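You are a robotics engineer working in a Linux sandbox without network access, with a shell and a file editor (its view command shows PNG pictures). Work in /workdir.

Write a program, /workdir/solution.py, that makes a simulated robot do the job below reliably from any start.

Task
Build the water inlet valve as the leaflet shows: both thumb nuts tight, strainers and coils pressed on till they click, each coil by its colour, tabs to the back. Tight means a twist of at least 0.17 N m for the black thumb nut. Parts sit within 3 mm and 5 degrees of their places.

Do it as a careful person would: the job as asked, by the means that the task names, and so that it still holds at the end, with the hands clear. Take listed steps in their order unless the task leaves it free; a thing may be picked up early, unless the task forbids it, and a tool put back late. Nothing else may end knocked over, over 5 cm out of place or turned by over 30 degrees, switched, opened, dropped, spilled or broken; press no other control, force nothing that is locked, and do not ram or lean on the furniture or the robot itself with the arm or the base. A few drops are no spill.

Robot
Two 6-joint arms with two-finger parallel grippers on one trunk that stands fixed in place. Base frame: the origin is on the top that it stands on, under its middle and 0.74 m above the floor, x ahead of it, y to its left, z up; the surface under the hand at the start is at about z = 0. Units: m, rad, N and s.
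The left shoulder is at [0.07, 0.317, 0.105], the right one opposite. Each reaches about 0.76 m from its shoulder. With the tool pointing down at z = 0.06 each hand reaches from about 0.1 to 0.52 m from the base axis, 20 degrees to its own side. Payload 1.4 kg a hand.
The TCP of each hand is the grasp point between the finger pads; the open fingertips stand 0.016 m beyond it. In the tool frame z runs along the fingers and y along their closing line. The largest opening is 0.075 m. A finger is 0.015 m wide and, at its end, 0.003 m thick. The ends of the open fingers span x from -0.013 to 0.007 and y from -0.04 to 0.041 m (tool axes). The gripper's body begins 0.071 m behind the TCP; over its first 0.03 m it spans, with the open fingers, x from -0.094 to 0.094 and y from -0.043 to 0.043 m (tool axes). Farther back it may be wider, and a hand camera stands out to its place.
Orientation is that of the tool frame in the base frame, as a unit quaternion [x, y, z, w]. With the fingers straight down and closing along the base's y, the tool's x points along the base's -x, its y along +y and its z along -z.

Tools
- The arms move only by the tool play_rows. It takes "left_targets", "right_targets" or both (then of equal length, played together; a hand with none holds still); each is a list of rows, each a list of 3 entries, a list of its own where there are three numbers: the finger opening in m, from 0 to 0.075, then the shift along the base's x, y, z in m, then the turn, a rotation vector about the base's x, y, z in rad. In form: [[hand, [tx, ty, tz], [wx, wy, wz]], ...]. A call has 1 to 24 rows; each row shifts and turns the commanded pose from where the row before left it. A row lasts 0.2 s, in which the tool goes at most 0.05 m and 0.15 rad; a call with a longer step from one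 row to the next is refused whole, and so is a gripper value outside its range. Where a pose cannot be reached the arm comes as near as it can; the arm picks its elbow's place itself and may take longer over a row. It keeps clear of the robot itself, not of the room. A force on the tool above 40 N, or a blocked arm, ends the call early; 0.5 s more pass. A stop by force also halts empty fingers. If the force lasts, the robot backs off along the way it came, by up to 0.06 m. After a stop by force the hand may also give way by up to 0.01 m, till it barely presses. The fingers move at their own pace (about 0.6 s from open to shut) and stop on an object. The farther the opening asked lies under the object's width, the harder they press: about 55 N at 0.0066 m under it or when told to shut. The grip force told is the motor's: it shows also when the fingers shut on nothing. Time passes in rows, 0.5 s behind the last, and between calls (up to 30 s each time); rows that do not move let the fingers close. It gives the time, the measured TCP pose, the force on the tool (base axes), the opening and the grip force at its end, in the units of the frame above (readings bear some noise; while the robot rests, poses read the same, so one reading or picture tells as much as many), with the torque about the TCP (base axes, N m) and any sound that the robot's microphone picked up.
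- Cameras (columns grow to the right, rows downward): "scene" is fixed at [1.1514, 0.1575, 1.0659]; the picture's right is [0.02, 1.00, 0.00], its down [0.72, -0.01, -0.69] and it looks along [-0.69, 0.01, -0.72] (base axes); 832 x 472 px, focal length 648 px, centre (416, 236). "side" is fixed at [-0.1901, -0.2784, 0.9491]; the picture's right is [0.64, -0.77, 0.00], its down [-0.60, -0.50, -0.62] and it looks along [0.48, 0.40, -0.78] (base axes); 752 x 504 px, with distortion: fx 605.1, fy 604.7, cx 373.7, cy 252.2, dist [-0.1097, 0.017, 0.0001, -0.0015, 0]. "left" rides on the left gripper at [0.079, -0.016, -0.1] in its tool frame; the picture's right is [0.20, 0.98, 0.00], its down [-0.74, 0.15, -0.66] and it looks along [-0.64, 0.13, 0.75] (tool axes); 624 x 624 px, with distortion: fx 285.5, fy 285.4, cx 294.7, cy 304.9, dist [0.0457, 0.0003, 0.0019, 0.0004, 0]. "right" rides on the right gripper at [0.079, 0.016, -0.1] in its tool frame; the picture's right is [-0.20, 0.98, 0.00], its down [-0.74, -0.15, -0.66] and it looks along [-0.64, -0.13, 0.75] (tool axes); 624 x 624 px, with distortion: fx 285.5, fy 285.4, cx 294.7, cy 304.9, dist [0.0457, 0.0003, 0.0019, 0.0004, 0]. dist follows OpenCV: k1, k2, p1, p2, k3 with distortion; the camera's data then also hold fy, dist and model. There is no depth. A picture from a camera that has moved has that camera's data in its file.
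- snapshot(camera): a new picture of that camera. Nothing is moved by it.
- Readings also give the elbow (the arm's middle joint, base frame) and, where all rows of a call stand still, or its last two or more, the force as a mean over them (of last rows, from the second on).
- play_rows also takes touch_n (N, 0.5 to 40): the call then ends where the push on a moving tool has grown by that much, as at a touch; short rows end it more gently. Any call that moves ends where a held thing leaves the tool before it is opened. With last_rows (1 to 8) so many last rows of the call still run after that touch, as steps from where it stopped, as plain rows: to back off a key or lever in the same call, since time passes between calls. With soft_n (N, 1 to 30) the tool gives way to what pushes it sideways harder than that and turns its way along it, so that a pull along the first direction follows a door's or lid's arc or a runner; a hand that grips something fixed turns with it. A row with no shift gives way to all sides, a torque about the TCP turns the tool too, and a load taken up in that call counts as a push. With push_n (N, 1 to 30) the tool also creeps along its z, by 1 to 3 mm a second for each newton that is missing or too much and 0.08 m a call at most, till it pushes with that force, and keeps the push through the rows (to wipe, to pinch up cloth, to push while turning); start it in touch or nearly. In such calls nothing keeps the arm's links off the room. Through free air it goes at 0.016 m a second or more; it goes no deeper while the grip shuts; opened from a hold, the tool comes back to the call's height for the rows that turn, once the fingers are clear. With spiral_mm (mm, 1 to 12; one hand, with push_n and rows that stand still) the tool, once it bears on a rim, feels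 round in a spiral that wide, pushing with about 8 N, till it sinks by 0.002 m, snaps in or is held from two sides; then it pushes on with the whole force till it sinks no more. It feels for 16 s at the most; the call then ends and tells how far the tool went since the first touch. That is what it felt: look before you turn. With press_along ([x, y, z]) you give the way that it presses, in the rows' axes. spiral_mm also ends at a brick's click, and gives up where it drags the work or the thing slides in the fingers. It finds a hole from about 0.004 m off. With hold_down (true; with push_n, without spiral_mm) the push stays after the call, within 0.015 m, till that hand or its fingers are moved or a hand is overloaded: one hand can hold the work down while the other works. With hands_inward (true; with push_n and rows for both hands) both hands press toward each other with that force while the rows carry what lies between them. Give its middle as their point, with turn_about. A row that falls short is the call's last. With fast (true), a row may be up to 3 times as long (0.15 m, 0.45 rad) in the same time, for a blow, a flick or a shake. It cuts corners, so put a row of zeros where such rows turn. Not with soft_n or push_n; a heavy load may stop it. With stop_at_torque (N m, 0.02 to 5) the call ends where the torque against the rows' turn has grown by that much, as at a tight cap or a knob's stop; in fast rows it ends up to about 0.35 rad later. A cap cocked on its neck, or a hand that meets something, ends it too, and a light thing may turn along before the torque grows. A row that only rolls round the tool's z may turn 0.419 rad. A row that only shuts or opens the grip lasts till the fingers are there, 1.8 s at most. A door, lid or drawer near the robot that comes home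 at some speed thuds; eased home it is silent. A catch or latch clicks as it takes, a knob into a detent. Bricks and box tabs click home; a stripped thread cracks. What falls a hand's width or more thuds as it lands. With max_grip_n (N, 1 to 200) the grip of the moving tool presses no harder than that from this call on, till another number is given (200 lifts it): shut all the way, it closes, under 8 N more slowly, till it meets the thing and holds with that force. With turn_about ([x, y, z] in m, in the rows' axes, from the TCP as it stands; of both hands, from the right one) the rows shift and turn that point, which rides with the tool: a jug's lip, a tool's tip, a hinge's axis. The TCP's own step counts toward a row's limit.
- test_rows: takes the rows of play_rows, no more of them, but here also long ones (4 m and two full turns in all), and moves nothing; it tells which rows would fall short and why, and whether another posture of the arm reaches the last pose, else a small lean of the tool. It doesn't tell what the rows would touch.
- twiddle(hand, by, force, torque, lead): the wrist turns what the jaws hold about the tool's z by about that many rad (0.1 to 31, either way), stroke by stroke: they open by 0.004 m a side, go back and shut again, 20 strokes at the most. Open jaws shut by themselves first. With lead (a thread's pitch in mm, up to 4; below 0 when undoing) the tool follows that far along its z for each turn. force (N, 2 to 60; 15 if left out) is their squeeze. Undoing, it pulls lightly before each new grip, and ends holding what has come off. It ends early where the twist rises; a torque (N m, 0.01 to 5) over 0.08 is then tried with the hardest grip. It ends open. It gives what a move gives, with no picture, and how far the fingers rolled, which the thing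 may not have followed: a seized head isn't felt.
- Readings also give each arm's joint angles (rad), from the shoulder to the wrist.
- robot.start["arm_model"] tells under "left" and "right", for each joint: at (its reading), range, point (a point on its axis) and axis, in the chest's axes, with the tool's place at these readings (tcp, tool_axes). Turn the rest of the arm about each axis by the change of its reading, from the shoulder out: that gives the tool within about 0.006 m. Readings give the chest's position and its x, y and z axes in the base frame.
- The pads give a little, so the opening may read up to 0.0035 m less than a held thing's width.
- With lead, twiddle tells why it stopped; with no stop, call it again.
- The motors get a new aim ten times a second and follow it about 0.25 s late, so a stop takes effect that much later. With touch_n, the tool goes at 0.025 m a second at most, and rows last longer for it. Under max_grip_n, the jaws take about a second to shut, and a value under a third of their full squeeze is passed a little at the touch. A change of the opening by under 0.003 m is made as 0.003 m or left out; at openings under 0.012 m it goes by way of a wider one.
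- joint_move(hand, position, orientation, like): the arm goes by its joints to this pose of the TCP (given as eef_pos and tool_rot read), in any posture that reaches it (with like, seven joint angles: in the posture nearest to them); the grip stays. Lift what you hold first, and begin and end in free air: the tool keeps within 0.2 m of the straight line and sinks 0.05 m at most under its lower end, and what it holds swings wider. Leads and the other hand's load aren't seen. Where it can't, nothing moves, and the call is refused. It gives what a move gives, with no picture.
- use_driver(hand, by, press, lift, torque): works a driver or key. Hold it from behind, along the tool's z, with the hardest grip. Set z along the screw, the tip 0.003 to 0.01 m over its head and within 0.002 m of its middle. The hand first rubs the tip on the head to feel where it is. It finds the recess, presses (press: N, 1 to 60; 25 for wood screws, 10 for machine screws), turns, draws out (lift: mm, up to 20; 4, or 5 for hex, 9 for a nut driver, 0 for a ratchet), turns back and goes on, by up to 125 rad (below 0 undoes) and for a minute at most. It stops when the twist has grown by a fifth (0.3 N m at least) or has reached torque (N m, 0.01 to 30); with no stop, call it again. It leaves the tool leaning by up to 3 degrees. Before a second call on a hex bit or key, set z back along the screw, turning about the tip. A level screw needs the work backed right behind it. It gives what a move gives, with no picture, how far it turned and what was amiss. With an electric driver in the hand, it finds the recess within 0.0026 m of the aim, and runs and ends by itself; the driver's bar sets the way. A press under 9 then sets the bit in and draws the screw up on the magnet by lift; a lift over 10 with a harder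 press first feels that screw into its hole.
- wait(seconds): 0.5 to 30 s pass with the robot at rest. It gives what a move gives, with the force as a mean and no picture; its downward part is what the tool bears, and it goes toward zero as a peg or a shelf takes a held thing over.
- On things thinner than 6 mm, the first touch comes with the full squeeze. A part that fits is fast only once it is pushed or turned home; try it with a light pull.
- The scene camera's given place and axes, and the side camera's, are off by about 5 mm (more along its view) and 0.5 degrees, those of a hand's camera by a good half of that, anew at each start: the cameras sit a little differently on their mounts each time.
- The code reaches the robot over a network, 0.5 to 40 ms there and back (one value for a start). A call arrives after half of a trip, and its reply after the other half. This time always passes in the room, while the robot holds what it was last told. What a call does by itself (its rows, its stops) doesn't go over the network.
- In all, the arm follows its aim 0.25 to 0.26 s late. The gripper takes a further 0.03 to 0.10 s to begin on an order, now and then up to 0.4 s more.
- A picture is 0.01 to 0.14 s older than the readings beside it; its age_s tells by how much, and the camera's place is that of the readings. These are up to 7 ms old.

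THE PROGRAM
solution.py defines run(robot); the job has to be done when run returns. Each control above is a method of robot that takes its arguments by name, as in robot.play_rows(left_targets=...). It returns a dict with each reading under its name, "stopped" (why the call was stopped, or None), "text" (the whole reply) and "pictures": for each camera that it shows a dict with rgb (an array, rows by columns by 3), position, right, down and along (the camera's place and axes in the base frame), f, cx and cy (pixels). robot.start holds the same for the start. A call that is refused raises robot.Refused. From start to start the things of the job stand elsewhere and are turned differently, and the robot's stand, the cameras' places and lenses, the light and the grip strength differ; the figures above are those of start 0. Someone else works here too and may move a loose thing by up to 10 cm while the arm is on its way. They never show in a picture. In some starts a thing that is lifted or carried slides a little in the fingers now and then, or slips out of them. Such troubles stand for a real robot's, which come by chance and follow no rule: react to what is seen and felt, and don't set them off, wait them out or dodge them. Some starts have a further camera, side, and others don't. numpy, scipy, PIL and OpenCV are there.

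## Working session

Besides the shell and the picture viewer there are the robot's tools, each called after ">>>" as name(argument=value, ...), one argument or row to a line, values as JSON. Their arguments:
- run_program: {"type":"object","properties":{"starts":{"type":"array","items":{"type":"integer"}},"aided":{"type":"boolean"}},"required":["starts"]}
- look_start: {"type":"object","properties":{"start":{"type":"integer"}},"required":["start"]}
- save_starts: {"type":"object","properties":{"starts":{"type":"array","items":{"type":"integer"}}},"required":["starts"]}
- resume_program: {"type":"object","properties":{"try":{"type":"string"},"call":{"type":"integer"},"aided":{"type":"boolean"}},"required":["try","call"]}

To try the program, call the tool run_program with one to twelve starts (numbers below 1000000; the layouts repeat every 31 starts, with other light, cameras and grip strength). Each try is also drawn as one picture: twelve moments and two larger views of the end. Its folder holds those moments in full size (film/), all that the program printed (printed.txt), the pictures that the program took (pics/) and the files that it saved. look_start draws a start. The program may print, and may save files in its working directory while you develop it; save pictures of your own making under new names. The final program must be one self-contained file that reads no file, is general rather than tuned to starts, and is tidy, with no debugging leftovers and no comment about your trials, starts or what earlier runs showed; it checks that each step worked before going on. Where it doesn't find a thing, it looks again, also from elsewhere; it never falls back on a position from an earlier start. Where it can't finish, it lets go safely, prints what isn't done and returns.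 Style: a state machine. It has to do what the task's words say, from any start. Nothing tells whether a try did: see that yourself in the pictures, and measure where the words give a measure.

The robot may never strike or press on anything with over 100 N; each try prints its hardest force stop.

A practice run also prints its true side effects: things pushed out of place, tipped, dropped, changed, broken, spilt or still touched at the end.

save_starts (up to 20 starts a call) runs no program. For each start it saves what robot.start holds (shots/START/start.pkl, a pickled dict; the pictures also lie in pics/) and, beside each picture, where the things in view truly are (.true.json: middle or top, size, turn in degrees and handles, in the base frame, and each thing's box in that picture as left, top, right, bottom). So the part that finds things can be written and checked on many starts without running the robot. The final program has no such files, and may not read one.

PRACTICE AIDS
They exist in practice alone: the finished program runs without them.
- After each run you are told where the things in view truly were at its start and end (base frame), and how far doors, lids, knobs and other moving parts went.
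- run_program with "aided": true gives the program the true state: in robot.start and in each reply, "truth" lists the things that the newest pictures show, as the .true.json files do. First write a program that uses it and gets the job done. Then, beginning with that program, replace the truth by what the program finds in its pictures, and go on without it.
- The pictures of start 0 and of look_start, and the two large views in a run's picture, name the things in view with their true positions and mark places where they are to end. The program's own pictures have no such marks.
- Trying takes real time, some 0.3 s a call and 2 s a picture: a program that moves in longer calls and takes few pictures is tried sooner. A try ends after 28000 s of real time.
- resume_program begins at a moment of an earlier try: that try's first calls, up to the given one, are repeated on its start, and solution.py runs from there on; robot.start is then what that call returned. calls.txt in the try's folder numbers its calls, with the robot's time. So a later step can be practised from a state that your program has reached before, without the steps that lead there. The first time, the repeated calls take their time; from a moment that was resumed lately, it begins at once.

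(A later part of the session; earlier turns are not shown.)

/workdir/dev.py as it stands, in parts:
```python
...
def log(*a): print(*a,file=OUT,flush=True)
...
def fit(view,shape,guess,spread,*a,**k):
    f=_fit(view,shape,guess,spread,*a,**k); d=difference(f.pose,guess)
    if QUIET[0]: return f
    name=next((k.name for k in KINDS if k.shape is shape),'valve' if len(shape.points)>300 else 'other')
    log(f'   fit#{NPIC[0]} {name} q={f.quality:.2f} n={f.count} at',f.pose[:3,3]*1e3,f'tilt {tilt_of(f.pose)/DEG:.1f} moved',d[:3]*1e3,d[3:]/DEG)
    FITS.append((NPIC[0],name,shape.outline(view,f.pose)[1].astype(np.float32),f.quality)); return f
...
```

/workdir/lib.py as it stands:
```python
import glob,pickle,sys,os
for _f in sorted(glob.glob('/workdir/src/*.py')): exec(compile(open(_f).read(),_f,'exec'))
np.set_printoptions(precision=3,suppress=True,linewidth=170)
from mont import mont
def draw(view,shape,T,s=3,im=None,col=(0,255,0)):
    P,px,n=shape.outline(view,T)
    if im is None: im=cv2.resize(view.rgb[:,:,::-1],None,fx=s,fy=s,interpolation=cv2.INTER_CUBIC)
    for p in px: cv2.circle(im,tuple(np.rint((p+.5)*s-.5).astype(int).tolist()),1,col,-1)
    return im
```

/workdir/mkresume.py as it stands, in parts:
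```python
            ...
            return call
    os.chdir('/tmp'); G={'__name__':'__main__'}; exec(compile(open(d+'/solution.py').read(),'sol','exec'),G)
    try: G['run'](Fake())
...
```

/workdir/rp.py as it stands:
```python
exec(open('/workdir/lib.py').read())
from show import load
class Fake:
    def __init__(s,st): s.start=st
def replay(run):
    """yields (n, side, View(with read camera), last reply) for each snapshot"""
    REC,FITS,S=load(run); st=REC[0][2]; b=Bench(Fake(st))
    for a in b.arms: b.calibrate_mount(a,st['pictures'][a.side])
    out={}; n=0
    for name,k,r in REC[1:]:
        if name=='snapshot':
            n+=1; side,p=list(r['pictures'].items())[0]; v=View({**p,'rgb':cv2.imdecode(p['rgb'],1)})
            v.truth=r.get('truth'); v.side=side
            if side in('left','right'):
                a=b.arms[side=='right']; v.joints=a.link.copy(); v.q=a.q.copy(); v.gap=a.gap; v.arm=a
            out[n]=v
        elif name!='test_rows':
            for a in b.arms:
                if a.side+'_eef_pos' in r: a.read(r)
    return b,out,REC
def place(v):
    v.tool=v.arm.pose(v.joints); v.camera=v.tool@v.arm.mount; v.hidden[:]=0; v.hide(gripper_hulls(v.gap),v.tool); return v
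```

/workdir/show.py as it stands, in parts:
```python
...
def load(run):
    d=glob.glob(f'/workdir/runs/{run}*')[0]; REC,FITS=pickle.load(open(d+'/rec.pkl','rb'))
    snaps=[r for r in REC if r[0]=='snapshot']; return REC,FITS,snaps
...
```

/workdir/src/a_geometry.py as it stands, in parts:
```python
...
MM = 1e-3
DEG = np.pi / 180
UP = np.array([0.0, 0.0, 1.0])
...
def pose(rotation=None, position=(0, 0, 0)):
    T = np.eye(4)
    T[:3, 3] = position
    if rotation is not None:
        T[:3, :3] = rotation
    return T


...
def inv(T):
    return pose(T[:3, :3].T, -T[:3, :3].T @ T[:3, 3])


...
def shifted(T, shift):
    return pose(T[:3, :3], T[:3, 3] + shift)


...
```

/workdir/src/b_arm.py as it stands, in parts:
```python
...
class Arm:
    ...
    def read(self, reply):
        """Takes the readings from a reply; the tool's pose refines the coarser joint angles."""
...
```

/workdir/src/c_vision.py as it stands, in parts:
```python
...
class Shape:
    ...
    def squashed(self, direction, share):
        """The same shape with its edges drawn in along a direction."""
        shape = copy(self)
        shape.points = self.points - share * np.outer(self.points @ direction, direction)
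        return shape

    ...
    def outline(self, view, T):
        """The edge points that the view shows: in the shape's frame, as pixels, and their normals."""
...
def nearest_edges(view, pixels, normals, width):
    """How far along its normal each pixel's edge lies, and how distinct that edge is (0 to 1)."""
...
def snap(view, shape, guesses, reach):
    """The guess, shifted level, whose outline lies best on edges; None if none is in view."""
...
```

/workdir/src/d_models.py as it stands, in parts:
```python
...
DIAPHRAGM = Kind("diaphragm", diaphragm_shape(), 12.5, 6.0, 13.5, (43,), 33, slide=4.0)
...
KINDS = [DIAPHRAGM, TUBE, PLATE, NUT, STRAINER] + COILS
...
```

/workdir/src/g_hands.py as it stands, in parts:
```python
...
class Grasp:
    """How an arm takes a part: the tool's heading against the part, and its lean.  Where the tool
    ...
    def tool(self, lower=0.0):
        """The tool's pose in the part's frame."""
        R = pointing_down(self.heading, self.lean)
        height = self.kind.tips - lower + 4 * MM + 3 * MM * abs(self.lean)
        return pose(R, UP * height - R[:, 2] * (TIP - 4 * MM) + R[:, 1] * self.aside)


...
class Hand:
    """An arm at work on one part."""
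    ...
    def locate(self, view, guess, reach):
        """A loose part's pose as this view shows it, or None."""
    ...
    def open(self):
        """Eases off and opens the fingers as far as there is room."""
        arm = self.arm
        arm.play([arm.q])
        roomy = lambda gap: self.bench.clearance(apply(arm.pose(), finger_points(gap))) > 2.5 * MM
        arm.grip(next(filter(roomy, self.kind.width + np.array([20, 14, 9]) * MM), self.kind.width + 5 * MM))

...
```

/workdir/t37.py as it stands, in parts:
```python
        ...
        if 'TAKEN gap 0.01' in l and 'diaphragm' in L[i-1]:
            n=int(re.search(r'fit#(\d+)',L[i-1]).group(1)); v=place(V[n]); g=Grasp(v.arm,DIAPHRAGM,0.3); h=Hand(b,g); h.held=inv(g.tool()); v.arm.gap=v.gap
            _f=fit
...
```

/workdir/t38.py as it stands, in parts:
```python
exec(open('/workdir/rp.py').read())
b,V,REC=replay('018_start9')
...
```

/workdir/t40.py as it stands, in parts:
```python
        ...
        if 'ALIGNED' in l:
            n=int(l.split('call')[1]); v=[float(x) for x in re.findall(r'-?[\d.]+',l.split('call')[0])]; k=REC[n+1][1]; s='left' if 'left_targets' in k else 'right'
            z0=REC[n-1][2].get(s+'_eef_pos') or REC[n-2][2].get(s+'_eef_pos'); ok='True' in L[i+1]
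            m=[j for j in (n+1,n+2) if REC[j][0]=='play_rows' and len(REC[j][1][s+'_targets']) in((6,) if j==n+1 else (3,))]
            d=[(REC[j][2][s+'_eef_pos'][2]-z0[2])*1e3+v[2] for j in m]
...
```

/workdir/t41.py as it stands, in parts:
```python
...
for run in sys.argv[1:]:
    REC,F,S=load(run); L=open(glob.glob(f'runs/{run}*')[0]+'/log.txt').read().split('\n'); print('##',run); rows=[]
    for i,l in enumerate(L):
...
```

```bash
cd /workdir && cat > t42.py <<'E'
exec(open('/workdir/rp.py').read())
import re
np.set_printoptions(precision=2,suppress=True,linewidth=200)
KIND=dict((k.name,k) for k in KINDS)
def takes(run):
    b,V,REC=replay(run); L=open(glob.glob(f'runs/{run}*')[0]+'/log.txt').read().split('\n'); FITS=load(run)[1]
    idx=[i for i,r in enumerate(REC) if r[0]=='snapshot']
    for i,l in enumerate(L):
        if l.startswith('====='): kind=KIND[l[6:].split(' at ')[0]]; head=float(re.search(r'heading (-?\d+)',l).group(1))*DEG
        if 'TAKEN' in l:
            n=int(re.search(r'fit#(\d+)',L[i-1]).group(1)); v0,v=place(V[n-1]),place(V[n]); a=v.arm
            g=Grasp(a,kind,head); h=Hand(b,g); seen=h.locate(v0,shifted(v0.tool@inv(g.tool()),-UP*3*MM),14)
            if seen is None: continue
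            a.link=v0.joints.copy()
            for j in range(idx[n-2]+1,idx[n-1]):
                if REC[j][0]=='play_rows' and REC[j][1][a.side+'_targets'][-1][0]==0: break
                if REC[j][0]!='test_rows': a.read(REC[j][2])
            yield kind,v,inv(a.pose())@seen,g
if __name__=='__main__':
  for run in sys.argv[1:]:
    for kind,v,held,g in takes(run):
        if kind is not DIAPHRAGM: continue
        held[1,3]=.0003*(1 if v.side=='left' else -1); res=[]
        for s in np.arange(.0,.14,.01):
            for sx in (-.02,0,.02):
                sh=kind.shape.squashed(held[1,:3],s).squashed(held[0,:3],sx); G=snap(v,sh,[v.tool@held],3)
                f=fit(v,sh,G,[1*DEG,1*DEG,1e-4,2*MM,2*MM,.01*MM],widths=(2,1.5,1,1)); P,px,nn=sh.outline(v,f.pose); o,w=nearest_edges(v,px,nn,1)
                res.append(((w*np.exp(-o*o/.5)).mean(),s,sx,(inv(v.tool)@f.pose)[:3,3]*1e3))
        r=max(res,key=lambda r:r[0]); print(run,v.side,'gap %.1f'%(v.gap*1e3),'pre',held[:3,3]*1e3,'best %.2f s %.2f sx %.2f'%r[:3],r[3])
E
python t42.py 018_start15 018_start11 018_start9 021_start0 > a.txt & python t42.py 021_start16 021_start23 022_start0 022_start3 022_start16 022_start23 > b.txt; wait; cat a.txt b.txt
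```

```text
018_start15 right gap 10.0 pre [ 0.34 -0.3  21.89] best 0.68 s 0.10 sx -0.02 [-0.53 -0.11 21.89]
018_start15 right gap 10.0 pre [ 0.54 -0.3  21.08] best 0.70 s 0.11 sx -0.02 [-0.39  0.03 21.1 ]
018_start15 left gap 10.0 pre [-0.57  0.3  20.72] best 0.81 s 0.11 sx -0.02 [-0.43  0.18 20.72]
018_start15 right gap 10.0 pre [ 0.55 -0.3  21.57] best 0.70 s 0.10 sx -0.02 [ 0.46  0.02 21.56]
018_start11 left gap 10.3 pre [ 0.61  0.3  20.83] best 0.78 s 0.09 sx -0.02 [ 0.55  0.29 20.83]
018_start11 left gap 10.3 pre [ 0.08  0.3  20.83] best 0.73 s 0.09 sx -0.02 [-0.15  0.3  20.84]
018_start11 left gap 10.3 pre [ 0.54  0.3  21.97] best 0.76 s 0.09 sx 0.00 [ 0.27  0.25 21.97]
018_start9 right gap 10.2 pre [-0.   -0.3  20.81] best 0.70 s 0.10 sx -0.02 [-0.1  -0.22 20.78]
018_start9 left gap 10.2 pre [-0.69  0.3  21.16] best 0.66 s 0.10 sx -0.02 [-1.06  0.21 21.15]
018_start9 right gap 10.2 pre [-0.39 -0.3  21.86] best 0.68 s 0.10 sx -0.02 [ 0.39 -0.25 21.79]
021_start0 left gap 10.1 pre [ 0.05  0.3  21.2 ] best 0.60 s 0.09 sx -0.02 [ 0.16  0.35 21.2 ]
021_start0 left gap 10.1 pre [-0.    0.3  21.16] best 0.70 s 0.09 sx -0.02 [ 2.47  0.29 21.18]
021_start0 left gap 10.1 pre [ 0.43  0.3  22.  ] best 0.61 s 0.09 sx -0.02 [ 0.44  0.3  22.  ]
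021_start16 left gap 10.2 pre [ 0.21  0.3  21.64] best 0.75 s 0.10 sx -0.02 [ 0.17  0.16 21.64]
021_start16 left gap 10.2 pre [-0.33  0.3  21.83] best 0.71 s 0.09 sx 0.00 [-0.09  0.2  21.83]
021_start16 left gap 10.2 pre [-0.44  0.3  22.02] best 0.71 s 0.09 sx 0.00 [-0.65  0.2  22.02]
021_start23 right gap 10.2 pre [ 0.43 -0.3  21.89] best 0.72 s 0.10 sx -0.02 [ 0.41 -0.05 21.92]
021_start23 left gap 10.2 pre [-1.06  0.3  21.05] best 0.74 s 0.09 sx -0.02 [-1.16  0.3  21.05]
021_start23 right gap 10.1 pre [ 0.16 -0.3  22.14] best 0.68 s 0.10 sx -0.02 [ 0.09 -0.07 22.18]
021_start23 left gap 10.1 pre [-0.62  0.3  22.32] best 0.70 s 0.10 sx -0.02 [-0.55  0.25 22.32]
021_start23 right gap 10.2 pre [-0.74 -0.3  22.26] best 0.69 s 0.09 sx -0.02 [-1.38 -0.18 22.25]
022_start0 left gap 11.5 pre [-0.47  0.3  20.96] best 0.65 s 0.03 sx -0.02 [-0.6   0.38 20.96]
022_start3 left gap 11.5 pre [ 0.92  0.3  21.95] best 0.81 s 0.02 sx -0.02 [ 0.59  0.32 21.96]
022_start16 left gap 11.5 pre [ 0.2   0.3  21.93] best 0.76 s 0.03 sx -0.02 [ 0.09  0.22 21.93]
022_start23 right gap 11.3 pre [ 0.7  -0.3  21.84] best 0.75 s 0.03 sx -0.02 [ 0.25 -0.07 21.85]
```

```bash
cd /workdir && ls && wc -l src/*.py dev.py && cat src/a_geometry.py src/b_arm.py
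```

```text
a.txt
b.txt
body.pkl
cal.pkl
cal6.pkl
calls.py
cheat.py
crop.py
det.pkl
dev.py
ed.py
exp
hy.pkl
lg.sh
lib.py
mkresume.py
mont.py
parts.pkl
pics
plot.py
poses.pkl
rp.py
runs
shots
show.py
solution.py
src
start0
sv.py
t1.py
t10.py
t11.py
t12.py
t13.py
t14.py
t15.py
t16.py
t17.py
t18.py
t19.py
t2.py
t20.py
t21.py
t22.py
t23.py
t24.py
t25.py
t26.py
t27.py
t28.py
t29.py
t3.py
t30.py
t31.py
t32.py
t33.py
t34.py
t35.py
t36.py
t37.py
t38.py
t39.py
t4.py
t40.py
t41.py
t42.py
t5.py
t6.py
t7.py
t8.py
t9.py
truth.py
v
x1.py
x2.py
x3.py
x4.py
x5.py
   96 src/a_geometry.py
  273 src/b_arm.py
  262 src/c_vision.py
  195 src/d_models.py
  154 src/e_search.py
  269 src/f_bench.py
  439 src/g_hands.py
  141 src/h_job.py
   84 dev.py
 1913 total
"""Builds the water inlet valve: diaphragms, guide tubes, clamp plate, nuts, strainers, coils.

Things are found in the hand cameras' pictures by fitting outline models.  The arm nearer to the
valve builds; the other one hands over what lies beyond its reach by setting it down between them.
Lengths are metres, except in the shape models, which are written in millimetres.
"""
from copy import copy
from dataclasses import dataclass, field
from functools import lru_cache
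from itertools import product

import cv2
import numpy as np
from scipy.optimize import least_squares
from scipy.spatial.transform import Rotation

MM = 1e-3
DEG = np.pi / 180
UP = np.array([0.0, 0.0, 1.0])


class Setback(Exception):
    """A step did not work; the job goes back to looking at how things stand."""


# ---------------------------------------------------------------------------------- geometry

def rot(vector):
    return cv2.Rodrigues(np.array(vector, float))[0]


def rotvec(matrix):
    return Rotation.from_matrix(matrix).as_rotvec()


def pose(rotation=None, position=(0, 0, 0)):
    T = np.eye(4)
    T[:3, 3] = position
    if rotation is not None:
        T[:3, :3] = rotation
    return T


def standing(position, yaw=0.0):
    """The pose of an upright thing."""
    return pose(rot(UP * yaw), position)


def inv(T):
    return pose(T[:3, :3].T, -T[:3, :3].T @ T[:3, 3])


def apply(T, points):
    return np.asarray(points) @ T[:3, :3].T + T[:3, 3]


def stepped(T, x):
    """T after a turn x[:3] and a shift x[3:], both in its own axes."""
    return T @ pose(rot(x[:3]), x[3:])


def shifted(T, shift):
    return pose(T[:3, :3], T[:3, 3] + shift)


def difference(goal, T):
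    """The shift and the turn from T to goal, in the axes that both are given in."""
    return np.r_[goal[:3, 3] - T[:3, 3], rotvec(goal[:3, :3] @ T[:3, :3].T)]


def yaw_of(T):
    return np.arctan2(T[1, 0] - T[0, 1], T[0, 0] + T[1, 1])


def heading_of(tool):
    return np.arctan2(-tool[0, 1], tool[1, 1])


def tilt_of(T):
    return np.arccos(np.clip(T[2, 2], -1, 1))


def wrap(angle):
    return (angle + np.pi) % (2 * np.pi) - np.pi


def apart(a, b):
    """The distance between two points as seen from above."""
    return float(np.hypot(a[0] - b[0], a[1] - b[1]))


def pointing_down(heading, lean=0.0):
    """Tool axes with the camera looking toward heading and the fingertips leaning that way."""
    return rot(UP * heading) @ rot([0, -lean, 0]) @ np.diag([-1.0, 1.0, -1.0])


# -------------------------------------------------------------------------------------- arms

class Chain:
    """Kinematics of one arm, from the robot's own description of it."""

    JOINTS = [0, 1, 3, 4, 5, 6]
    MASSES = (1.5, 1.0, 0.5, 1.0)  # upper arm, forearm, wrist, gripper

    def __init__(self, start, side):
        model = start["arm_model"][side]
        chest = UP * start["chest position"][2]
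        self.rest = np.array(model["at"])[self.JOINTS]
        self.low, self.high = np.array(model["range"])[self.JOINTS].T
        self.points = np.array(model["point"])[self.JOINTS] + chest
        self.axes = np.array(model["axis"])[self.JOINTS]
        self.axes /= np.linalg.norm(self.axes, axis=1)[:, None]
        tool_axes = Rotation.from_matrix(np.transpose(model["tool_axes"])).as_matrix()
        self.tool = pose(tool_axes, model["tcp"] + chest)

    def frames(self, q):
        """The tool's pose, the joints' axes and a point on each of them."""
        R, t, axes, points = np.eye(3), np.zeros(3), [], []
        for axis, point, angle in zip(self.axes, self.points, q - self.rest):
            axes.append(R @ axis)
            points.append(R @ point + t)
            R = R @ rot(axis * angle)
            t = points[-1] - R @ point
        return pose(R, t) @ self.tool, np.array(axes), np.array(points)

    def pose(self, q):
        return self.frames(q)[0]

    def jacobian(self, q):
        T, axes, points = self.frames(q)
        return T, np.vstack([np.cross(axes, T[:3, 3] - points).T, axes.T])

    def gravity(self, q):
        """The torque of the arm's own weight about each joint."""
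        T, axes, p = self.frames(q)
        centres = np.array([p[1] + p[2], p[2] + p[3], 2 * p[4], p[5] + T[:3, 3]]) / 2
        carried = np.array([1, 2, 3, 5]) >= np.arange(6)[:, None]
        levers = ((centres - p[:, None]) * (carried * self.MASSES)[..., None]).sum(1)
        return (axes * np.cross(levers, -9.81 * UP)).sum(1)

    def solve(self, goal, q):
        """The joint angles near q that reach goal, whatever their limits; None if there are none."""
        weight = np.array([1, 1, 1, 0.2, 0.2, 0.2])
        for _ in range(30):
            T, J = self.jacobian(q)
            error, J = weight * difference(goal, T), weight[:, None] * J
            if np.linalg.norm(error) < 2e-5:
                return q
            change = np.linalg.solve(J.T @ J + 1e-5 * np.eye(6), J.T @ error)
            q = q + change * min(1.0, 0.5 / np.abs(change).max())
        return None

    def margin(self, q):
        return min((q - self.low).min(), (self.high - q).min())


class Arm:
    """One arm: its calibration, its readings and the joint angles that it was last told."""

    STIFFNESS = np.array([80.0, 80.0, 80.0, 10.0, 10.0, 10.0])   # N m per rad
    FRICTION = np.array([0.4, 0.95, 0.95, 0.7, 0.75, 0.6]) * DEG  # how far a joint trails its aim
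    PLAY = np.array([0.2, 0.0, 0.0, 0.0, 0.08, 0.08]) * DEG       # gear play, to either side
    FLEX = np.array([0.0, 0.07, 0.07, 0.22, 0.1, 0.0]) * DEG      # unread bending per N m

    def __init__(self, robot, side):
        self.robot, self.side = robot, side
        self.chain = Chain(robot.start, side)
        self.offset = np.zeros(6)
        self.stand = np.eye(4)
        self.mount = self.fingers_mount = np.eye(4)
        self.kick = 1.25 * np.tile(self.FRICTION, (2, 1))
        self.link, self.clicks = None, 0
        self.read(robot.start)
        self.aim = self.q
        self.opening = min(self.gap, 0.075)

    # Readings and calibration.

    def read(self, reply):
        """Takes the readings from a reply; the tool's pose refines the coarser joint angles."""
        value = lambda name: np.array(reply[f"{self.side}_{name}"], float)
        self.gap, self.force, self.torque = float(value("finger_gap")), value("wrist_force"), value("ft_torque")
        self.clicks += any(line.startswith("heard") and ("snap" in line or "click" in line)
                           for line in reply.get("text", "").splitlines())
        self.read_pose = pose(Rotation.from_quat(value("tool_rot")).as_matrix(), value("eef_pos"))
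        q = value("joint angles")[Chain.JOINTS]
        T, J = self.chain.jacobian(q)
        weight = np.array([10, 10, 10, 1, 1, 1])
        self.q = q + np.linalg.lstsq(np.vstack([weight[:, None] * J, np.eye(6)]),
                                     np.r_[weight * difference(self.read_pose, T), np.zeros(6)],
                                     rcond=None)[0]
        link = self.q if self.link is None else self.link
        self.link = np.clip(link, self.q - self.PLAY, self.q + self.PLAY)

    def bend(self, q):
        return self.offset + self.FLEX * self.chain.gravity(q)

    def pose(self, q=None):
        """Where the tool truly is, now or at the readings q."""
        q = self.link if q is None else q
        return self.stand @ self.chain.pose(q + self.bend(q))

    @property
    def base(self):
        return apply(self.stand, self.chain.points[0]) * [1, 1, 0]

    def azimuth(self, point):
        return np.arctan2(point[1] - self.base[1], point[0] - self.base[0])

    def outward(self, point):
        return rot(UP * self.azimuth(point))[:, 0]

    def joints_for(self, goal, near=None):
        """The readings at which the tool truly has this pose, or None."""
        if near is None:
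            azimuth = self.azimuth(goal[:3, 3])
            first, last = np.sign(self.chain.axes[[0, 5], 2])
            near = np.array([first * azimuth, 0.44, 1.27, 1.3, 1.57, last * wrap(heading_of(goal) - azimuth)])
        q = self.chain.solve(inv(self.stand) @ goal, near)
        return None if q is None else q - self.bend(q)

    def reaching(self, goal, near=None):
        """Like joints_for, but the tool leans outward as far as the wrist's limit demands."""
        axis = np.cross(self.outward(goal[:3, 3]), UP)
        for _ in range(8):
            near = self.joints_for(goal, near)
            excess = 0.15 if near is None else near[3] - self.chain.high[3] + 0.07
            if excess < 0.01:
                return near
            goal = pose(rot(axis * 0.7 * excess) @ goal[:3, :3], goal[:3, 3])
        raise Setback("a pose is out of the arm's reach")

    # Paths: lists of joint angles, one for each row.

    def leg(self, a, b, floor=None, pace=1.0):
        """From a to b with a soft start and stop: straight, or round the base and above floor."""
        start, end = self.pose(a), self.pose(b)
        middle = self.pose((a + b) / 2)
        halves = np.array([difference(middle, start), difference(end, middle)])
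        length, turn = (np.linalg.norm(halves[:, k:k + 3], axis=1).sum() for k in (0, 3))
        if length < 0.5 * MM and turn < 0.2 * DEG:
            return [b]
        count = int(np.ceil(max(length / 0.04, turn / 0.125) / pace)) + 2
        speed = np.minimum(np.minimum(np.arange(count), np.arange(count)[::-1]) * 0.35 + 0.3, 1)
        path = []
        for share in np.cumsum(speed)[:-1] / speed.sum():
            q = a + (b - a) * share
            T = self.pose(q)
            if floor is None:
                T[:3, 3] = start[:3, 3] + (end[:3, 3] - start[:3, 3]) * share
            else:
                T[2, 3] = max(T[2, 3], floor)
            path.append(self.reaching(T, q))
        return path + [b]

    def above(self, q, height):
        """The posture over q at that height, or a little farther out if q is close to the base."""
        T = self.pose(q)
        outward = self.outward(T[:3, 3]) * max(0.0, 0.15 - apart(T[:3, 3], self.base))
        return self.reaching(shifted(T, outward + UP * max(0.0, height - T[2, 3])), q)

    def route(self, a, b, height):
        """From a up to height, across, and down to b."""
        over_a, over_b = self.above(a, height), self.above(b, height)
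        return self.leg(a, over_a) + self.leg(over_a, over_b, height) + self.leg(over_b, b)

    def rows(self, path, opening):
        """The rows that lead along a path; steps too long for one row are split."""
        rows, last = [], self.chain.pose(self.aim)
        for q in path:
            T = self.chain.pose(q)
            step, last = difference(T, last), T
            count = int(max(np.linalg.norm(step[:3]) / 0.049, np.linalg.norm(step[3:]) / 0.148)) + 1
            rows += [[opening, (step[:3] / count).tolist(), (step[3:] / count).tolist()]] * count
        return rows

    def allows(self, path, opening):
        """Whether the robot would follow the path without meeting its limits or itself."""
        sparse = path[::-(len(path) // 24 + 1)][::-1]
        poses = [self.chain.pose(q) for q in [self.aim] + sparse]
        steps = [difference(b, a) for a, b in zip(poses, poses[1:])]
        rows = [[opening, step[:3].tolist(), step[3:].tolist()] for step in steps]
        return "fall short" not in self.robot.test_rows(**{self.side + "_targets": rows})["text"]

    # Motion.

    def play(self, path, **options):
        """Plays a path and tells whether all of it was played."""
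        rows = self.rows(path, self.opening)
        for first in range(0, len(rows), 24):
            reply = self.robot.play_rows(**{self.side + "_targets": rows[first:first + 24]}, **options)
            self.read(reply)
            if reply["stopped"] or "out of reach" in reply["text"]:
                self.aim = self.q
                return False
        self.aim = path[-1]
        return True

    def anchor(self):
        """Makes the arm's aim known again by telling it to go where it is; needs free air."""
        q, T = self.q, self.chain.pose(self.q)
        try:
            self.read(self.robot.joint_move(hand=self.side, position=T[:3, 3].tolist(),
                                            orientation=Rotation.from_matrix(T[:3, :3]).as_quat().tolist(),
                                            like=np.insert(q, 2, 0.0).tolist()))
            self.aim = q
        except self.robot.Refused:
            pass

    def follow(self, path, still=0):
        """Plays a path with each joint's aim ahead of it by its friction, and ends at rest."""
        led, lead, last = [], np.zeros(6), self.q
        for q in path:
            lead = np.clip(lead + 8 * (q - last), -self.FRICTION, self.FRICTION)
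            led.append(np.clip(q + 0.85 * lead, self.chain.low + 0.005, self.chain.high - 0.005))
            last = q
        return self.play(led + [led[-1]] + [path[-1]] * (1 + still))

    def line(self, goal, pace=0.5, still=0):
        return self.follow(self.leg(self.q, self.reaching(goal, self.q), pace=pace), still)

    def rise(self, height, pace=0.5):
        return self.line(shifted(self.pose(), UP * height), pace, still=2)

    def nudge(self, change):
        """Moves joints by fractions of a degree, with a short kick over their friction."""
        way, joints = (change > 0).astype(int), np.arange(6)
        start = self.q
        kicked = start + np.sign(change) * self.kick[way, joints] + 1.1 * change
        if not self.play([kicked, kicked, start + change]):
            return False
        missing = np.abs(change) - np.sign(change) * (self.q - start)
        learnt = self.kick[way, joints] + np.where(change, np.clip(0.6 * missing, -0.2 * DEG, 0.2 * DEG), 0)
        self.kick[way, joints] = np.clip(learnt, 0.4 * self.FRICTION, 2.5 * self.FRICTION)
        return True

    def settle(self, goal, across=0.8 * MM, upward=0.8 * MM, turn=1.0 * DEG, yaw=None, tries=14):
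        """Brings the tool to goal within the tolerances; the wrist takes up the last errors."""
        yaw = yaw or turn
        for _ in range(tries):
            error = difference(goal, self.pose())
            J = self.chain.jacobian(self.link + self.offset)[1]
            size = error / [across, across, upward, turn, turn, yaw]
            if max(np.hypot(*size[:2]), abs(size[2]), np.hypot(*size[3:5]), abs(size[5])) < 1:
                return True
            full = np.linalg.solve(J, error)
            moving = np.abs(full) > 0.4 * turn
            moving[1] |= abs(size[2]) > 0.8 or moving[2]
            moving[3:5] = True
            moving[5] |= abs(size[5]) > 0.8 or moving[0]
            weight = 1 / np.array([across, across, upward, 2 * turn, 2 * turn, yaw])
            change = np.zeros(6)
            change[moving] = np.linalg.lstsq(weight[:, None] * J[:, moving], weight * error, rcond=None)[0]
            change[np.linalg.norm(weight[:, None] * J * change, axis=0) < 0.45] = 0
            change += np.where(change, np.sign(change) * self.PLAY + self.link - self.q, 0)
            if not change.any() or not self.nudge(change):
                break
        return False

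    def bearing(self, q, force):
        """The aim at which the tool, held at the readings q, presses down with force beyond its friction."""
        lever = self.chain.jacobian(q + self.offset)[1][2]
        return q - lever * force / self.STIFFNESS - 0.85 * self.FRICTION * np.sign(lever) * [0, 1, 1, 0, 0, 0]

    def grip(self, opening, **options):
        self.opening = float(np.clip(opening, 0.0, 0.075))
        return self.play([self.aim], **options)
```

```bash
cd /workdir && cat src/g_hands.py
```

```text
# ----------------------------------------------------------------------------------- handling

SPARE = 20 * MM    # how much wider than a part the fingers open to take it
LOOK = 22 * MM     # how far above a part's top the fingertips wait while the camera looks at it

# Twists in N m as they are read, which is with up to 0.15 N m of the joints' friction.  The lesser
# one counts where the pads slip on the knurl before the other is reached.
AMPLE_TWIST, LEAST_TWIST = 0.45, 0.34


@dataclass
class Grasp:
    """How an arm takes a part: the tool's heading against the part, and its lean.  Where the tool
    has to stand aside, along the closing line, one finger draws the part in as they shut."""
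    arm: Arm
    kind: Kind
    heading: float
    lean: float = 0.0
    aside: float = 0.0
    cost: float = 0.0

    @property
    def opening(self):
        return self.kind.width + SPARE + 2 * abs(self.aside)

    def tool(self, lower=0.0):
        """The tool's pose in the part's frame."""
        R = pointing_down(self.heading, self.lean)
        height = self.kind.tips - lower + 4 * MM + 3 * MM * abs(self.lean)
        return pose(R, UP * height - R[:, 2] * (TIP - 4 * MM) + R[:, 1] * self.aside)


class Planner:
    """Chooses grasps, wrist turns and places that the arms can reach with the fingers clear."""

    LEANS = (0, -0.23, 0.23, -0.46, 0.46, -0.69)

    def __init__(self, bench):
        self.bench = bench

    def cost(self, arm, tool, gap, but=None, rise=0.012):
        """How awkward a tool pose is; None if it can't be had, also when raised by rise."""
        q = arm.joints_for(tool)
        if q is None or arm.chain.margin(q) < 0.07:
            return None
        q = arm.joints_for(shifted(tool, UP * rise), q)
        if q is None or arm.chain.margin(q) < 0.04:
            return None
        room = self.bench.clearance(apply(tool, finger_points(gap)), but)
        if room < 1.0 * MM:
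            return None
        return 0.15 * abs(q[5]) + 3 * max(0.0, 0.25 - arm.chain.margin(q)) + max(0.0, 9 - room / MM) / 4

    def feasible(self, arm, tool, gap, rise=0.03):
        """Asks the robot whether it gets there and has some room to correct, without meeting itself."""
        self.bench.make_room(arm)
        try:
            goal, outward = arm.reaching(tool), arm.outward(tool[:3, 3])
            room = [arm.reaching(shifted(tool, 7 * MM * way), goal)
                    for way in (-outward, np.cross(UP, outward), -UP, -np.cross(UP, outward))]
            way = arm.route(arm.q, arm.reaching(shifted(tool, UP * rise), goal), Bench.TRAVEL)
            return arm.allows(way[::-2][::-1] + [goal] + room, gap)
        except Setback:
            return False

    def can_take(self, grasp, T):
        return self.feasible(grasp.arm, T @ grasp.tool(), grasp.opening)

    def picks(self, arm, part, leans=(0,)):
        """The grasps of a part by an arm, the best first."""
        kind, grasps = part.kind, []
        if apart(arm.base, part.position) > 0.55:
            return grasps
        cramped = len(leans) > 1 and kind is not PLATE and apart(arm.base, part.position) < 0.14
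        for heading in ALL_ROUND if kind.grips is None else kind.grips:
            outward = np.sign(np.sin(arm.azimuth(part.position) - yaw_of(part.pose) - heading))
            for lean, aside in product(leans, (0, outward * (OPEN - kind.width - SPARE) / 2)[:1 + cramped]):
                grasp = Grasp(arm, kind, heading, lean, aside)
                cost = self.cost(arm, part.upright @ grasp.tool(), grasp.opening, part)
                if cost is not None:
                    tried = sum(g.arm is arm and abs(np.sin(g.heading - heading)) < 0.6 for g in part.spurned)
                    askew = 0 if kind.grips is None else abs(np.sin(2 * heading))
                    grasp.cost = cost + 2 * abs(lean) + 40 * abs(aside) + 0.4 * askew + 3 * tried
                    grasps.append(grasp)
        return sorted(grasps, key=lambda grasp: grasp.cost)

    def fitting(self, grasp, seat):
        """The least awkward turn for a part so held to go into its seat: (cost, turn), or None."""
        kind, options = grasp.kind, []
        for turn in ALL_ROUND if kind.turns is None else kind.turns:
            tool = self.bench.valve @ seat.pose(turn, kind.seated + kind.slide) @ grasp.tool()
            cost = self.cost(grasp.arm, tool, kind.width + 5 * MM, rise=kind.mouths[0] - kind.seated + 2 * MM)
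            if cost is not None:
                options.append((cost + 0.3 * abs(np.cos(turn + grasp.heading)), turn, tool))
        return next(((cost, turn) for cost, turn, tool in sorted(options, key=lambda option: option[0])
                     if self.feasible(grasp.arm, tool, kind.width)), None)

    def fittings(self, seat):
        """For each heading of the builder's tool on a part that can go into the seat: (cost, turn)."""
        kind, builder = seat.kind, self.bench.builder
        if kind.grips is None:
            best = self.fitting(Grasp(builder, kind, 0.0), seat)
            return {heading: (best[0], best[1] - heading) for heading in ALL_ROUND if best}
        found = {heading: self.fitting(Grasp(builder, kind, heading), seat) for heading in kind.grips}
        return {heading: best for heading, best in found.items() if best}

    def direct(self, part, fittings):
        """The builder's best upright grasp that leads straight into the seat, or None."""
        grasps = [grasp for grasp in self.picks(self.bench.builder, part) if grasp.heading in fittings]
        grasps.sort(key=lambda grasp: grasp.cost + fittings[grasp.heading][0])
        return next((grasp for grasp in grasps if self.can_take(grasp, part.upright)), None)

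    def any_grasp(self, part):
        """The best grasp by either arm, leaning if it has to."""
        grasps = [grasp for arm in self.bench.arms for grasp in self.picks(arm, part, self.LEANS)]
        grasps.sort(key=lambda grasp: grasp.cost)
        return next((grasp for grasp in grasps if self.can_take(grasp, part.upright)), None)

    def free_places(self, kind, but=None):
        """Poses on the bare table where a part has room round it, those between the arms first."""
        bench = self.bench
        length = kind.span + 0.014
        footprint = np.mgrid[-length:length + MM:length / 6, 0:1, 0.008:1].reshape(3, -1).T
        spots = np.mgrid[0.11:0.42:0.02, -0.4:0.401:0.02, 0:1].reshape(3, -1).T
        strain = lambda spot: (sum(max(0.0, apart(spot, arm.base) - 0.3) for arm in bench.arms)
                               + max(0.0, 0.17 - apart(spot, (0, 0))))
        for room in (0.045, 0.03):
            for spot in sorted(spots, key=strain):
                if bench.on_tray(spot) or not 0.17 < apart(spot, bench.builder.base) < 0.43:
                    continue
                places = [standing(spot, yaw) for yaw in ALL_ROUND]
                places = [T for T in places if bench.clearance(apply(T, footprint), but) > room]
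                if places:
                    yield places

    def staging(self, grasp, part, fittings):
        """Where the part, so held, is best put down for the builder to take it into its seat."""
        kind = grasp.kind
        for places in self.free_places(kind, part):
            options = []
            for T in places:
                cost = self.cost(grasp.arm, T @ grasp.tool(), kind.width + SPARE, part)
                if cost is None:
                    continue
                next_grasps = [] if kind.grips is None else self.picks(self.bench.builder, Part(kind, T))
                onward = [g.cost + fittings[g.heading][0] for g in next_grasps if g.heading in fittings]
                if onward or kind.grips is None:
                    options.append((cost + min(onward, default=0.0), T))
            for _, T in sorted(options, key=lambda option: option[0])[:4]:
                if self.can_take(grasp, T) and self.direct(Part(kind, T), fittings):
                    return T
        return None


class Hand:
    """An arm at work on one part."""

    def __init__(self, bench, grasp):
        self.bench, self.grasp, self.arm, self.kind = bench, grasp, grasp.arm, grasp.kind
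        self.held = None   # the part's pose in the tool's frame
        self.grip_gap = 0.0

    # Taking.

    def locate(self, view, guess, reach):
        """A loose part's pose as this view shows it, or None."""
        round_part = self.kind.grips is None
        turns = (0,) if round_part else (-4, 0, 4) if self.kind is PLATE else (-10, 0, 10)
        guess = snap(view, self.kind.shape, [stepped(guess, [0, 0, t * DEG, 0, 0, 0]) for t in turns], reach)
        if guess is None:
            return None
        doubt = [0.7 * DEG, 0.7 * DEG, 1e-4 if round_part else 10 * DEG, 5 * MM, 5 * MM, 3 * MM]
        found = fit(view, self.kind.shape, guess, doubt, widths=(3, 3, 2, 2, 1.5, 1, 1))
        return found.pose if found.quality > 0.5 else None

    def grasp_pose(self, part):
        """The fingertips reach past the plate's lower face where it lies on its bars."""
        return part.upright @ self.grasp.tool(3 * MM if self.kind is PLATE and part.position[2] > 10 * MM else 0)

    def approach(self, part):
        """Brings the open fingers round the part."""
        arm, kind = self.arm, self.kind
        arm.opening = self.grasp.opening
        rise = UP * (kind.top - kind.tips + LOOK)
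        self.bench.travel(arm, arm.reaching(shifted(self.grasp_pose(part), rise)))
        self.look_at(part, 22)
        above = shifted(self.grasp_pose(part), UP * 3 * MM)
        if not (arm.line(shifted(above, 0.6 * rise)) and arm.line(above, still=2)):
            raise Setback("the fingers were stopped on their way down")
        self.look_at(part, 8)

    def look_at(self, part, reach):
        seen = self.locate(self.bench.picture(self.arm), part.pose, reach)
        if seen is None:
            raise Setback(f"the {self.kind.name} is no longer where it was")
        part.pose = seen

    def take(self, part):
        arm, goal = self.arm, self.grasp_pose(part)
        arm.settle(goal, across=1.0 * MM, upward=0.7 * MM, turn=1.2 * DEG)
        error = difference(goal, arm.pose())
        if np.hypot(*error[:2]) > 3.5 * MM or abs(error[2]) > 2 * MM:
            raise Setback(f"the fingers did not get round the {self.kind.name}")
        before = arm.pose()
        arm.grip(0.0)
        if not -4.5 * MM < arm.gap - self.kind.width < 2.5 * MM:
            raise Setback(f"the fingers did not close on the {self.kind.name}")
        self.grip_gap = arm.gap
        held = inv(before) @ part.pose
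        held[1, 3] -= apply(held, self.pivot)[1]
        if self.kind is PLATE:
            held[:3, :3] = self.grasp.tool()[:3, :3].T
        self.held = held
        arm.rise(25 * MM)
        self.check_hold()
        self.look_in_hand(self.bench.picture(arm), 7)

    @property
    def pivot(self):
        """The point of the part that lies between the fingertips."""
        return UP * min(self.kind.tips + 4 * MM, self.kind.top / 2 + self.kind.tips / 2)

    # Carrying.

    def holding(self):
        return self.held is not None and abs(self.arm.gap - self.grip_gap) < 2.5 * MM

    def check_hold(self):
        if not self.holding():
            raise Setback(f"the {self.kind.name} slipped out of the fingers")

    def foot(self):
        return self.arm.pose() @ self.held

    def carry(self, target, height):
        """Takes the part to the pose target, with its foot at least height over the table on the way."""
        arm = self.arm
        try:
            self.bench.travel(arm, arm.reaching(target @ inv(self.held)), height + (arm.pose() - self.foot())[2, 3])
        finally:
            self.check_hold()

    def look_in_hand(self, view, reach=0):
        """Measures how the part sits in the fingers, and hides it for what else is looked for."""
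        shape, guess = self.kind.shape, view.tool @ self.held
        if self.kind is DIAPHRAGM:  # rubber gives in the grip
            shape = shape.squashed(self.held[1, :3], (self.kind.width - self.arm.gap) / (29 * MM))
        spread = np.array([1.0 * DEG, 1.0 * DEG, 1e-4 if self.kind.grips is None else 3 * DEG] + [1.5 * MM] * 3)
        if reach:
            found = fit(view, shape, snap(view, shape, [guess], reach), spread, self.pivot, (2, 1.5, 1, 1))
            self.held = inv(view.tool) @ found.pose
        else:
            found = fit(view, shape, guess, spread / 3, self.pivot, (1, 1))
        view.hide(shape.hulls(), view.tool @ self.held)

    # Putting down.

    def lower(self, target):
        """Lowers the part straight onto the pose target and a little beyond; gives how far it stops short."""
        self.arm.line(shifted(target, -UP * 1.5 * MM) @ inv(self.held), pace=0.15)
        return self.foot()[2, 3] - target[2, 3]

    def bear(self, force, q=None):
        """Presses straight down from the readings q; tells whether the arm went through with it."""
        arm = self.arm
        aim = arm.bearing(arm.q if q is None else q, force)
        return arm.play([arm.aim + (aim - arm.aim) * share for share in (1 / 3, 2 / 3, 1, 1)])

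    def open(self):
        """Eases off and opens the fingers as far as there is room."""
        arm = self.arm
        arm.play([arm.q])
        roomy = lambda gap: self.bench.clearance(apply(arm.pose(), finger_points(gap))) > 2.5 * MM
        arm.grip(next(filter(roomy, self.kind.width + np.array([20, 14, 9]) * MM), self.kind.width + 5 * MM))

    def let_go(self):
        self.open()
        self.held = None
        self.arm.anchor()
        self.arm.rise(self.kind.top - self.kind.tips + LOOK, pace=0.3)

    def set_down(self, target):
        """Puts the part on the table; gives its pose there."""
        arm = self.arm
        self.carry(shifted(target, UP * 25 * MM), 0.1)
        self.look_in_hand(self.bench.picture(arm))
        arm.line(shifted(target, UP * 8 * MM) @ inv(self.held))
        arm.settle(shifted(target, UP * 7 * MM) @ inv(self.held), 4 * MM, 3 * MM, 0.7 * DEG)
        if self.lower(shifted(target, -UP * 1.5 * MM)) > 7 * MM:
            raise Setback(f"something is in the way of the {self.kind.name}")
        self.check_hold()
        placed = self.foot()
        self.let_go()
        return standing(placed[:3, 3], yaw_of(placed))

    # Fitting.

    def sight(self):
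        """One picture tells both how the part is held and where the valve is; gives the valve's pose."""
        view = self.bench.picture(self.arm)
        if self.held is not None:
            self.check_hold()
            self.look_in_hand(view)
        return self.bench.follow_valve(view)

    def sinking(self, depth):
        """The turn of the shoulder alone that lowers the tool by depth, and the level drift it brings."""
        way = self.arm.chain.jacobian(self.arm.link + self.arm.offset)[1][:3, 1]
        angle = -depth / way[2]
        return angle, way * angle * [1, 1, 0]

    def align(self, place):
        """Holds the part over a place on the valve till a picture shows that the shoulder alone
        will lower it in; gives that place's pose."""
        for look in range(8):
            mouth = self.sight() @ place
            error = difference(self.foot(), mouth)
            landing = error[:3] + self.sinking(error[2] + MM)[1]
            miss = np.hypot(*landing[:2]) + abs(error[5]) * self.kind.span
            if (miss < (0.5 + 0.04 * look) * MM and 0.3 * MM < error[2] < 4.5 * MM
                    and np.linalg.norm(error[3:]) < 1.5 * DEG):
                break
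            goal = shifted(mouth, UP * 2.5 * MM - self.sinking(3.5 * MM)[1])
            self.arm.settle(goal @ inv(self.held), 0.3 * MM, 0.9 * MM, 0.8 * DEG,
                            0.15 * DEG if self.kind.span else 0.8 * DEG, tries=16)
            self.arm.play([self.arm.aim])
        return mouth

    def enter(self, mouth):
        """Lowers the part into the mouth by the shoulder alone; tells whether it went in."""
        arm, shoulder = self.arm, np.eye(6)[1]
        start, height = arm.q + shoulder * arm.FRICTION[1], self.foot()[2, 3] - mouth[2, 3]
        for depths in (np.linspace(-height, 5 * MM, 5), (6.5 * MM, 8 * MM)):
            arm.play([start + shoulder * self.sinking(height + depth)[0] for depth in [*depths, depths[-1]]])
            if mouth[2, 3] - self.foot()[2, 3] > 3 * MM:
                return True
        arm.play([start - shoulder * (2 * arm.FRICTION[1] + self.sinking(MM)[0])] * 2)
        arm.anchor()
        return False

    def insert(self, seat, turn):
        """Takes the part through the mouths of its seat and down as far as it goes by itself."""
        kind = self.kind
        self.carry(self.bench.valve @ seat.pose(turn, kind.mouths[0] + 9 * MM), 0.1)
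        mouth = None
        for height in kind.mouths:
            if mouth is not None:
                self.arm.line(shifted(mouth, UP * (height + 6 * MM - mouth[2, 3])) @ inv(self.held), 0.15, still=2)
            for attempt in range(6):
                aside = self.bench.chance.normal(0, 0.25 * MM * attempt, 3) * [1, 1, 0]
                mouth = self.align(shifted(seat.pose(turn, height), aside))
                if self.enter(mouth):
                    break
            else:
                raise Setback(f"the {seat} does not go in")
        rest = shifted(mouth, UP * (kind.seated + kind.slide - kind.mouths[-1]))
        short = self.lower(rest)
        if kind is not DIAPHRAGM:
            self.bear(3)
            short = self.foot()[2, 3] - rest[2, 3]
        self.check_hold()
        if short > (6 if kind.fasten == "press" else 3.5) * MM:
            raise Setback(f"the {seat} stops short")
        return rest

    def press(self):
        """Presses harder and harder till the part clicks; tells whether it did."""
        arm, clicks, q = self.arm, self.arm.clicks, self.arm.q
        for force in np.arange(9, 50, 3):
            if not self.bear(force, q) or arm.clicks > clicks or arm.force[2] > 35:
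                break
        self.bear(0, q)
        return arm.clicks > clicks

    # Screwing: the tool swings about the nut's axis; swing is its turn from pointing outward, clockwise.

    def swung(self, axis, swing):
        return pose(pointing_down(self.arm.azimuth(axis) - swing), axis)

    def swing(self, axis):
        return wrap(self.arm.azimuth(axis) - heading_of(self.arm.pose()))

    def arc(self, axis, end):
        start, path = self.swing(axis), [self.arm.q]
        for swing in np.linspace(start, end, int(abs(end - start) / 0.14) + 2)[1:]:
            path.append(self.arm.reaching(self.swung(axis, swing), path[-1]))
        return path[1:]

    def swing_limit(self, axis, side):
        """How far the tool can swing to that side."""
        arm, swing = self.arm, self.swing(axis)
        for limit in side * np.arange(1.6, side * swing, -0.2):
            path = self.arc(axis, limit + 0.15 * side)
            if min(map(arm.chain.margin, path)) > 0.03 and arm.allows(path, self.kind.width + 15 * MM):
                return limit
        return swing

    def regrip(self, axis, swing):
        arm = self.arm
        arm.play([arm.q])
        arm.grip(self.kind.width + 15 * MM)
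        arm.anchor()
        arm.follow(self.arc(axis, swing))
        arm.settle(self.swung(axis, swing), 1.5 * MM, 1.5 * MM, 2 * DEG)
        arm.grip(0.0)
        self.check_hold()

    def tighten(self, axis, limit):
        """Turns on in small steps till the twist is ample; gives the greatest twist that was read."""
        arm, most = self.arm, 0.0
        for swing in np.arange(self.swing(axis), limit, 4 * DEG)[1:]:
            moved = arm.play([arm.reaching(self.swung(axis, swing), arm.q)] * 2)
            most = max(most, arm.torque[2])
            if most > AMPLE_TWIST or not moved:
                break
        return most

    def screw(self, rest):
        """Runs the nut down stroke by stroke and tightens it."""
        arm = self.arm
        axis = rest[:3, 3] + UP * (TIP + 5.5 * MM - self.kind.slide)
        first, last = self.swing_limit(axis, -1), self.swing_limit(axis, 1)
        turned, twists = 0.0, []
        while turned < 70 and last - first > 0.5:
            self.regrip(axis, first)
            path = self.arc(axis, last)
            if turned < 5:
                self.bear(2)
                path = [arm.bearing(q, 2) for q in path]
            ran = arm.play(path, stop_at_torque=0.1)
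            turned += max(0.5, self.swing(axis) - first)
            if not ran and turned > 15:
                self.regrip(axis, max(first, min(-0.5, last - 1.2)))
                twists.append(self.tighten(axis, min(last, 0.9)))
                if twists[-1] > AMPLE_TWIST or min([0.0, *twists][-2:]) > LEAST_TWIST:
                    return
        raise Setback("the thumb nut does not get tight")
```

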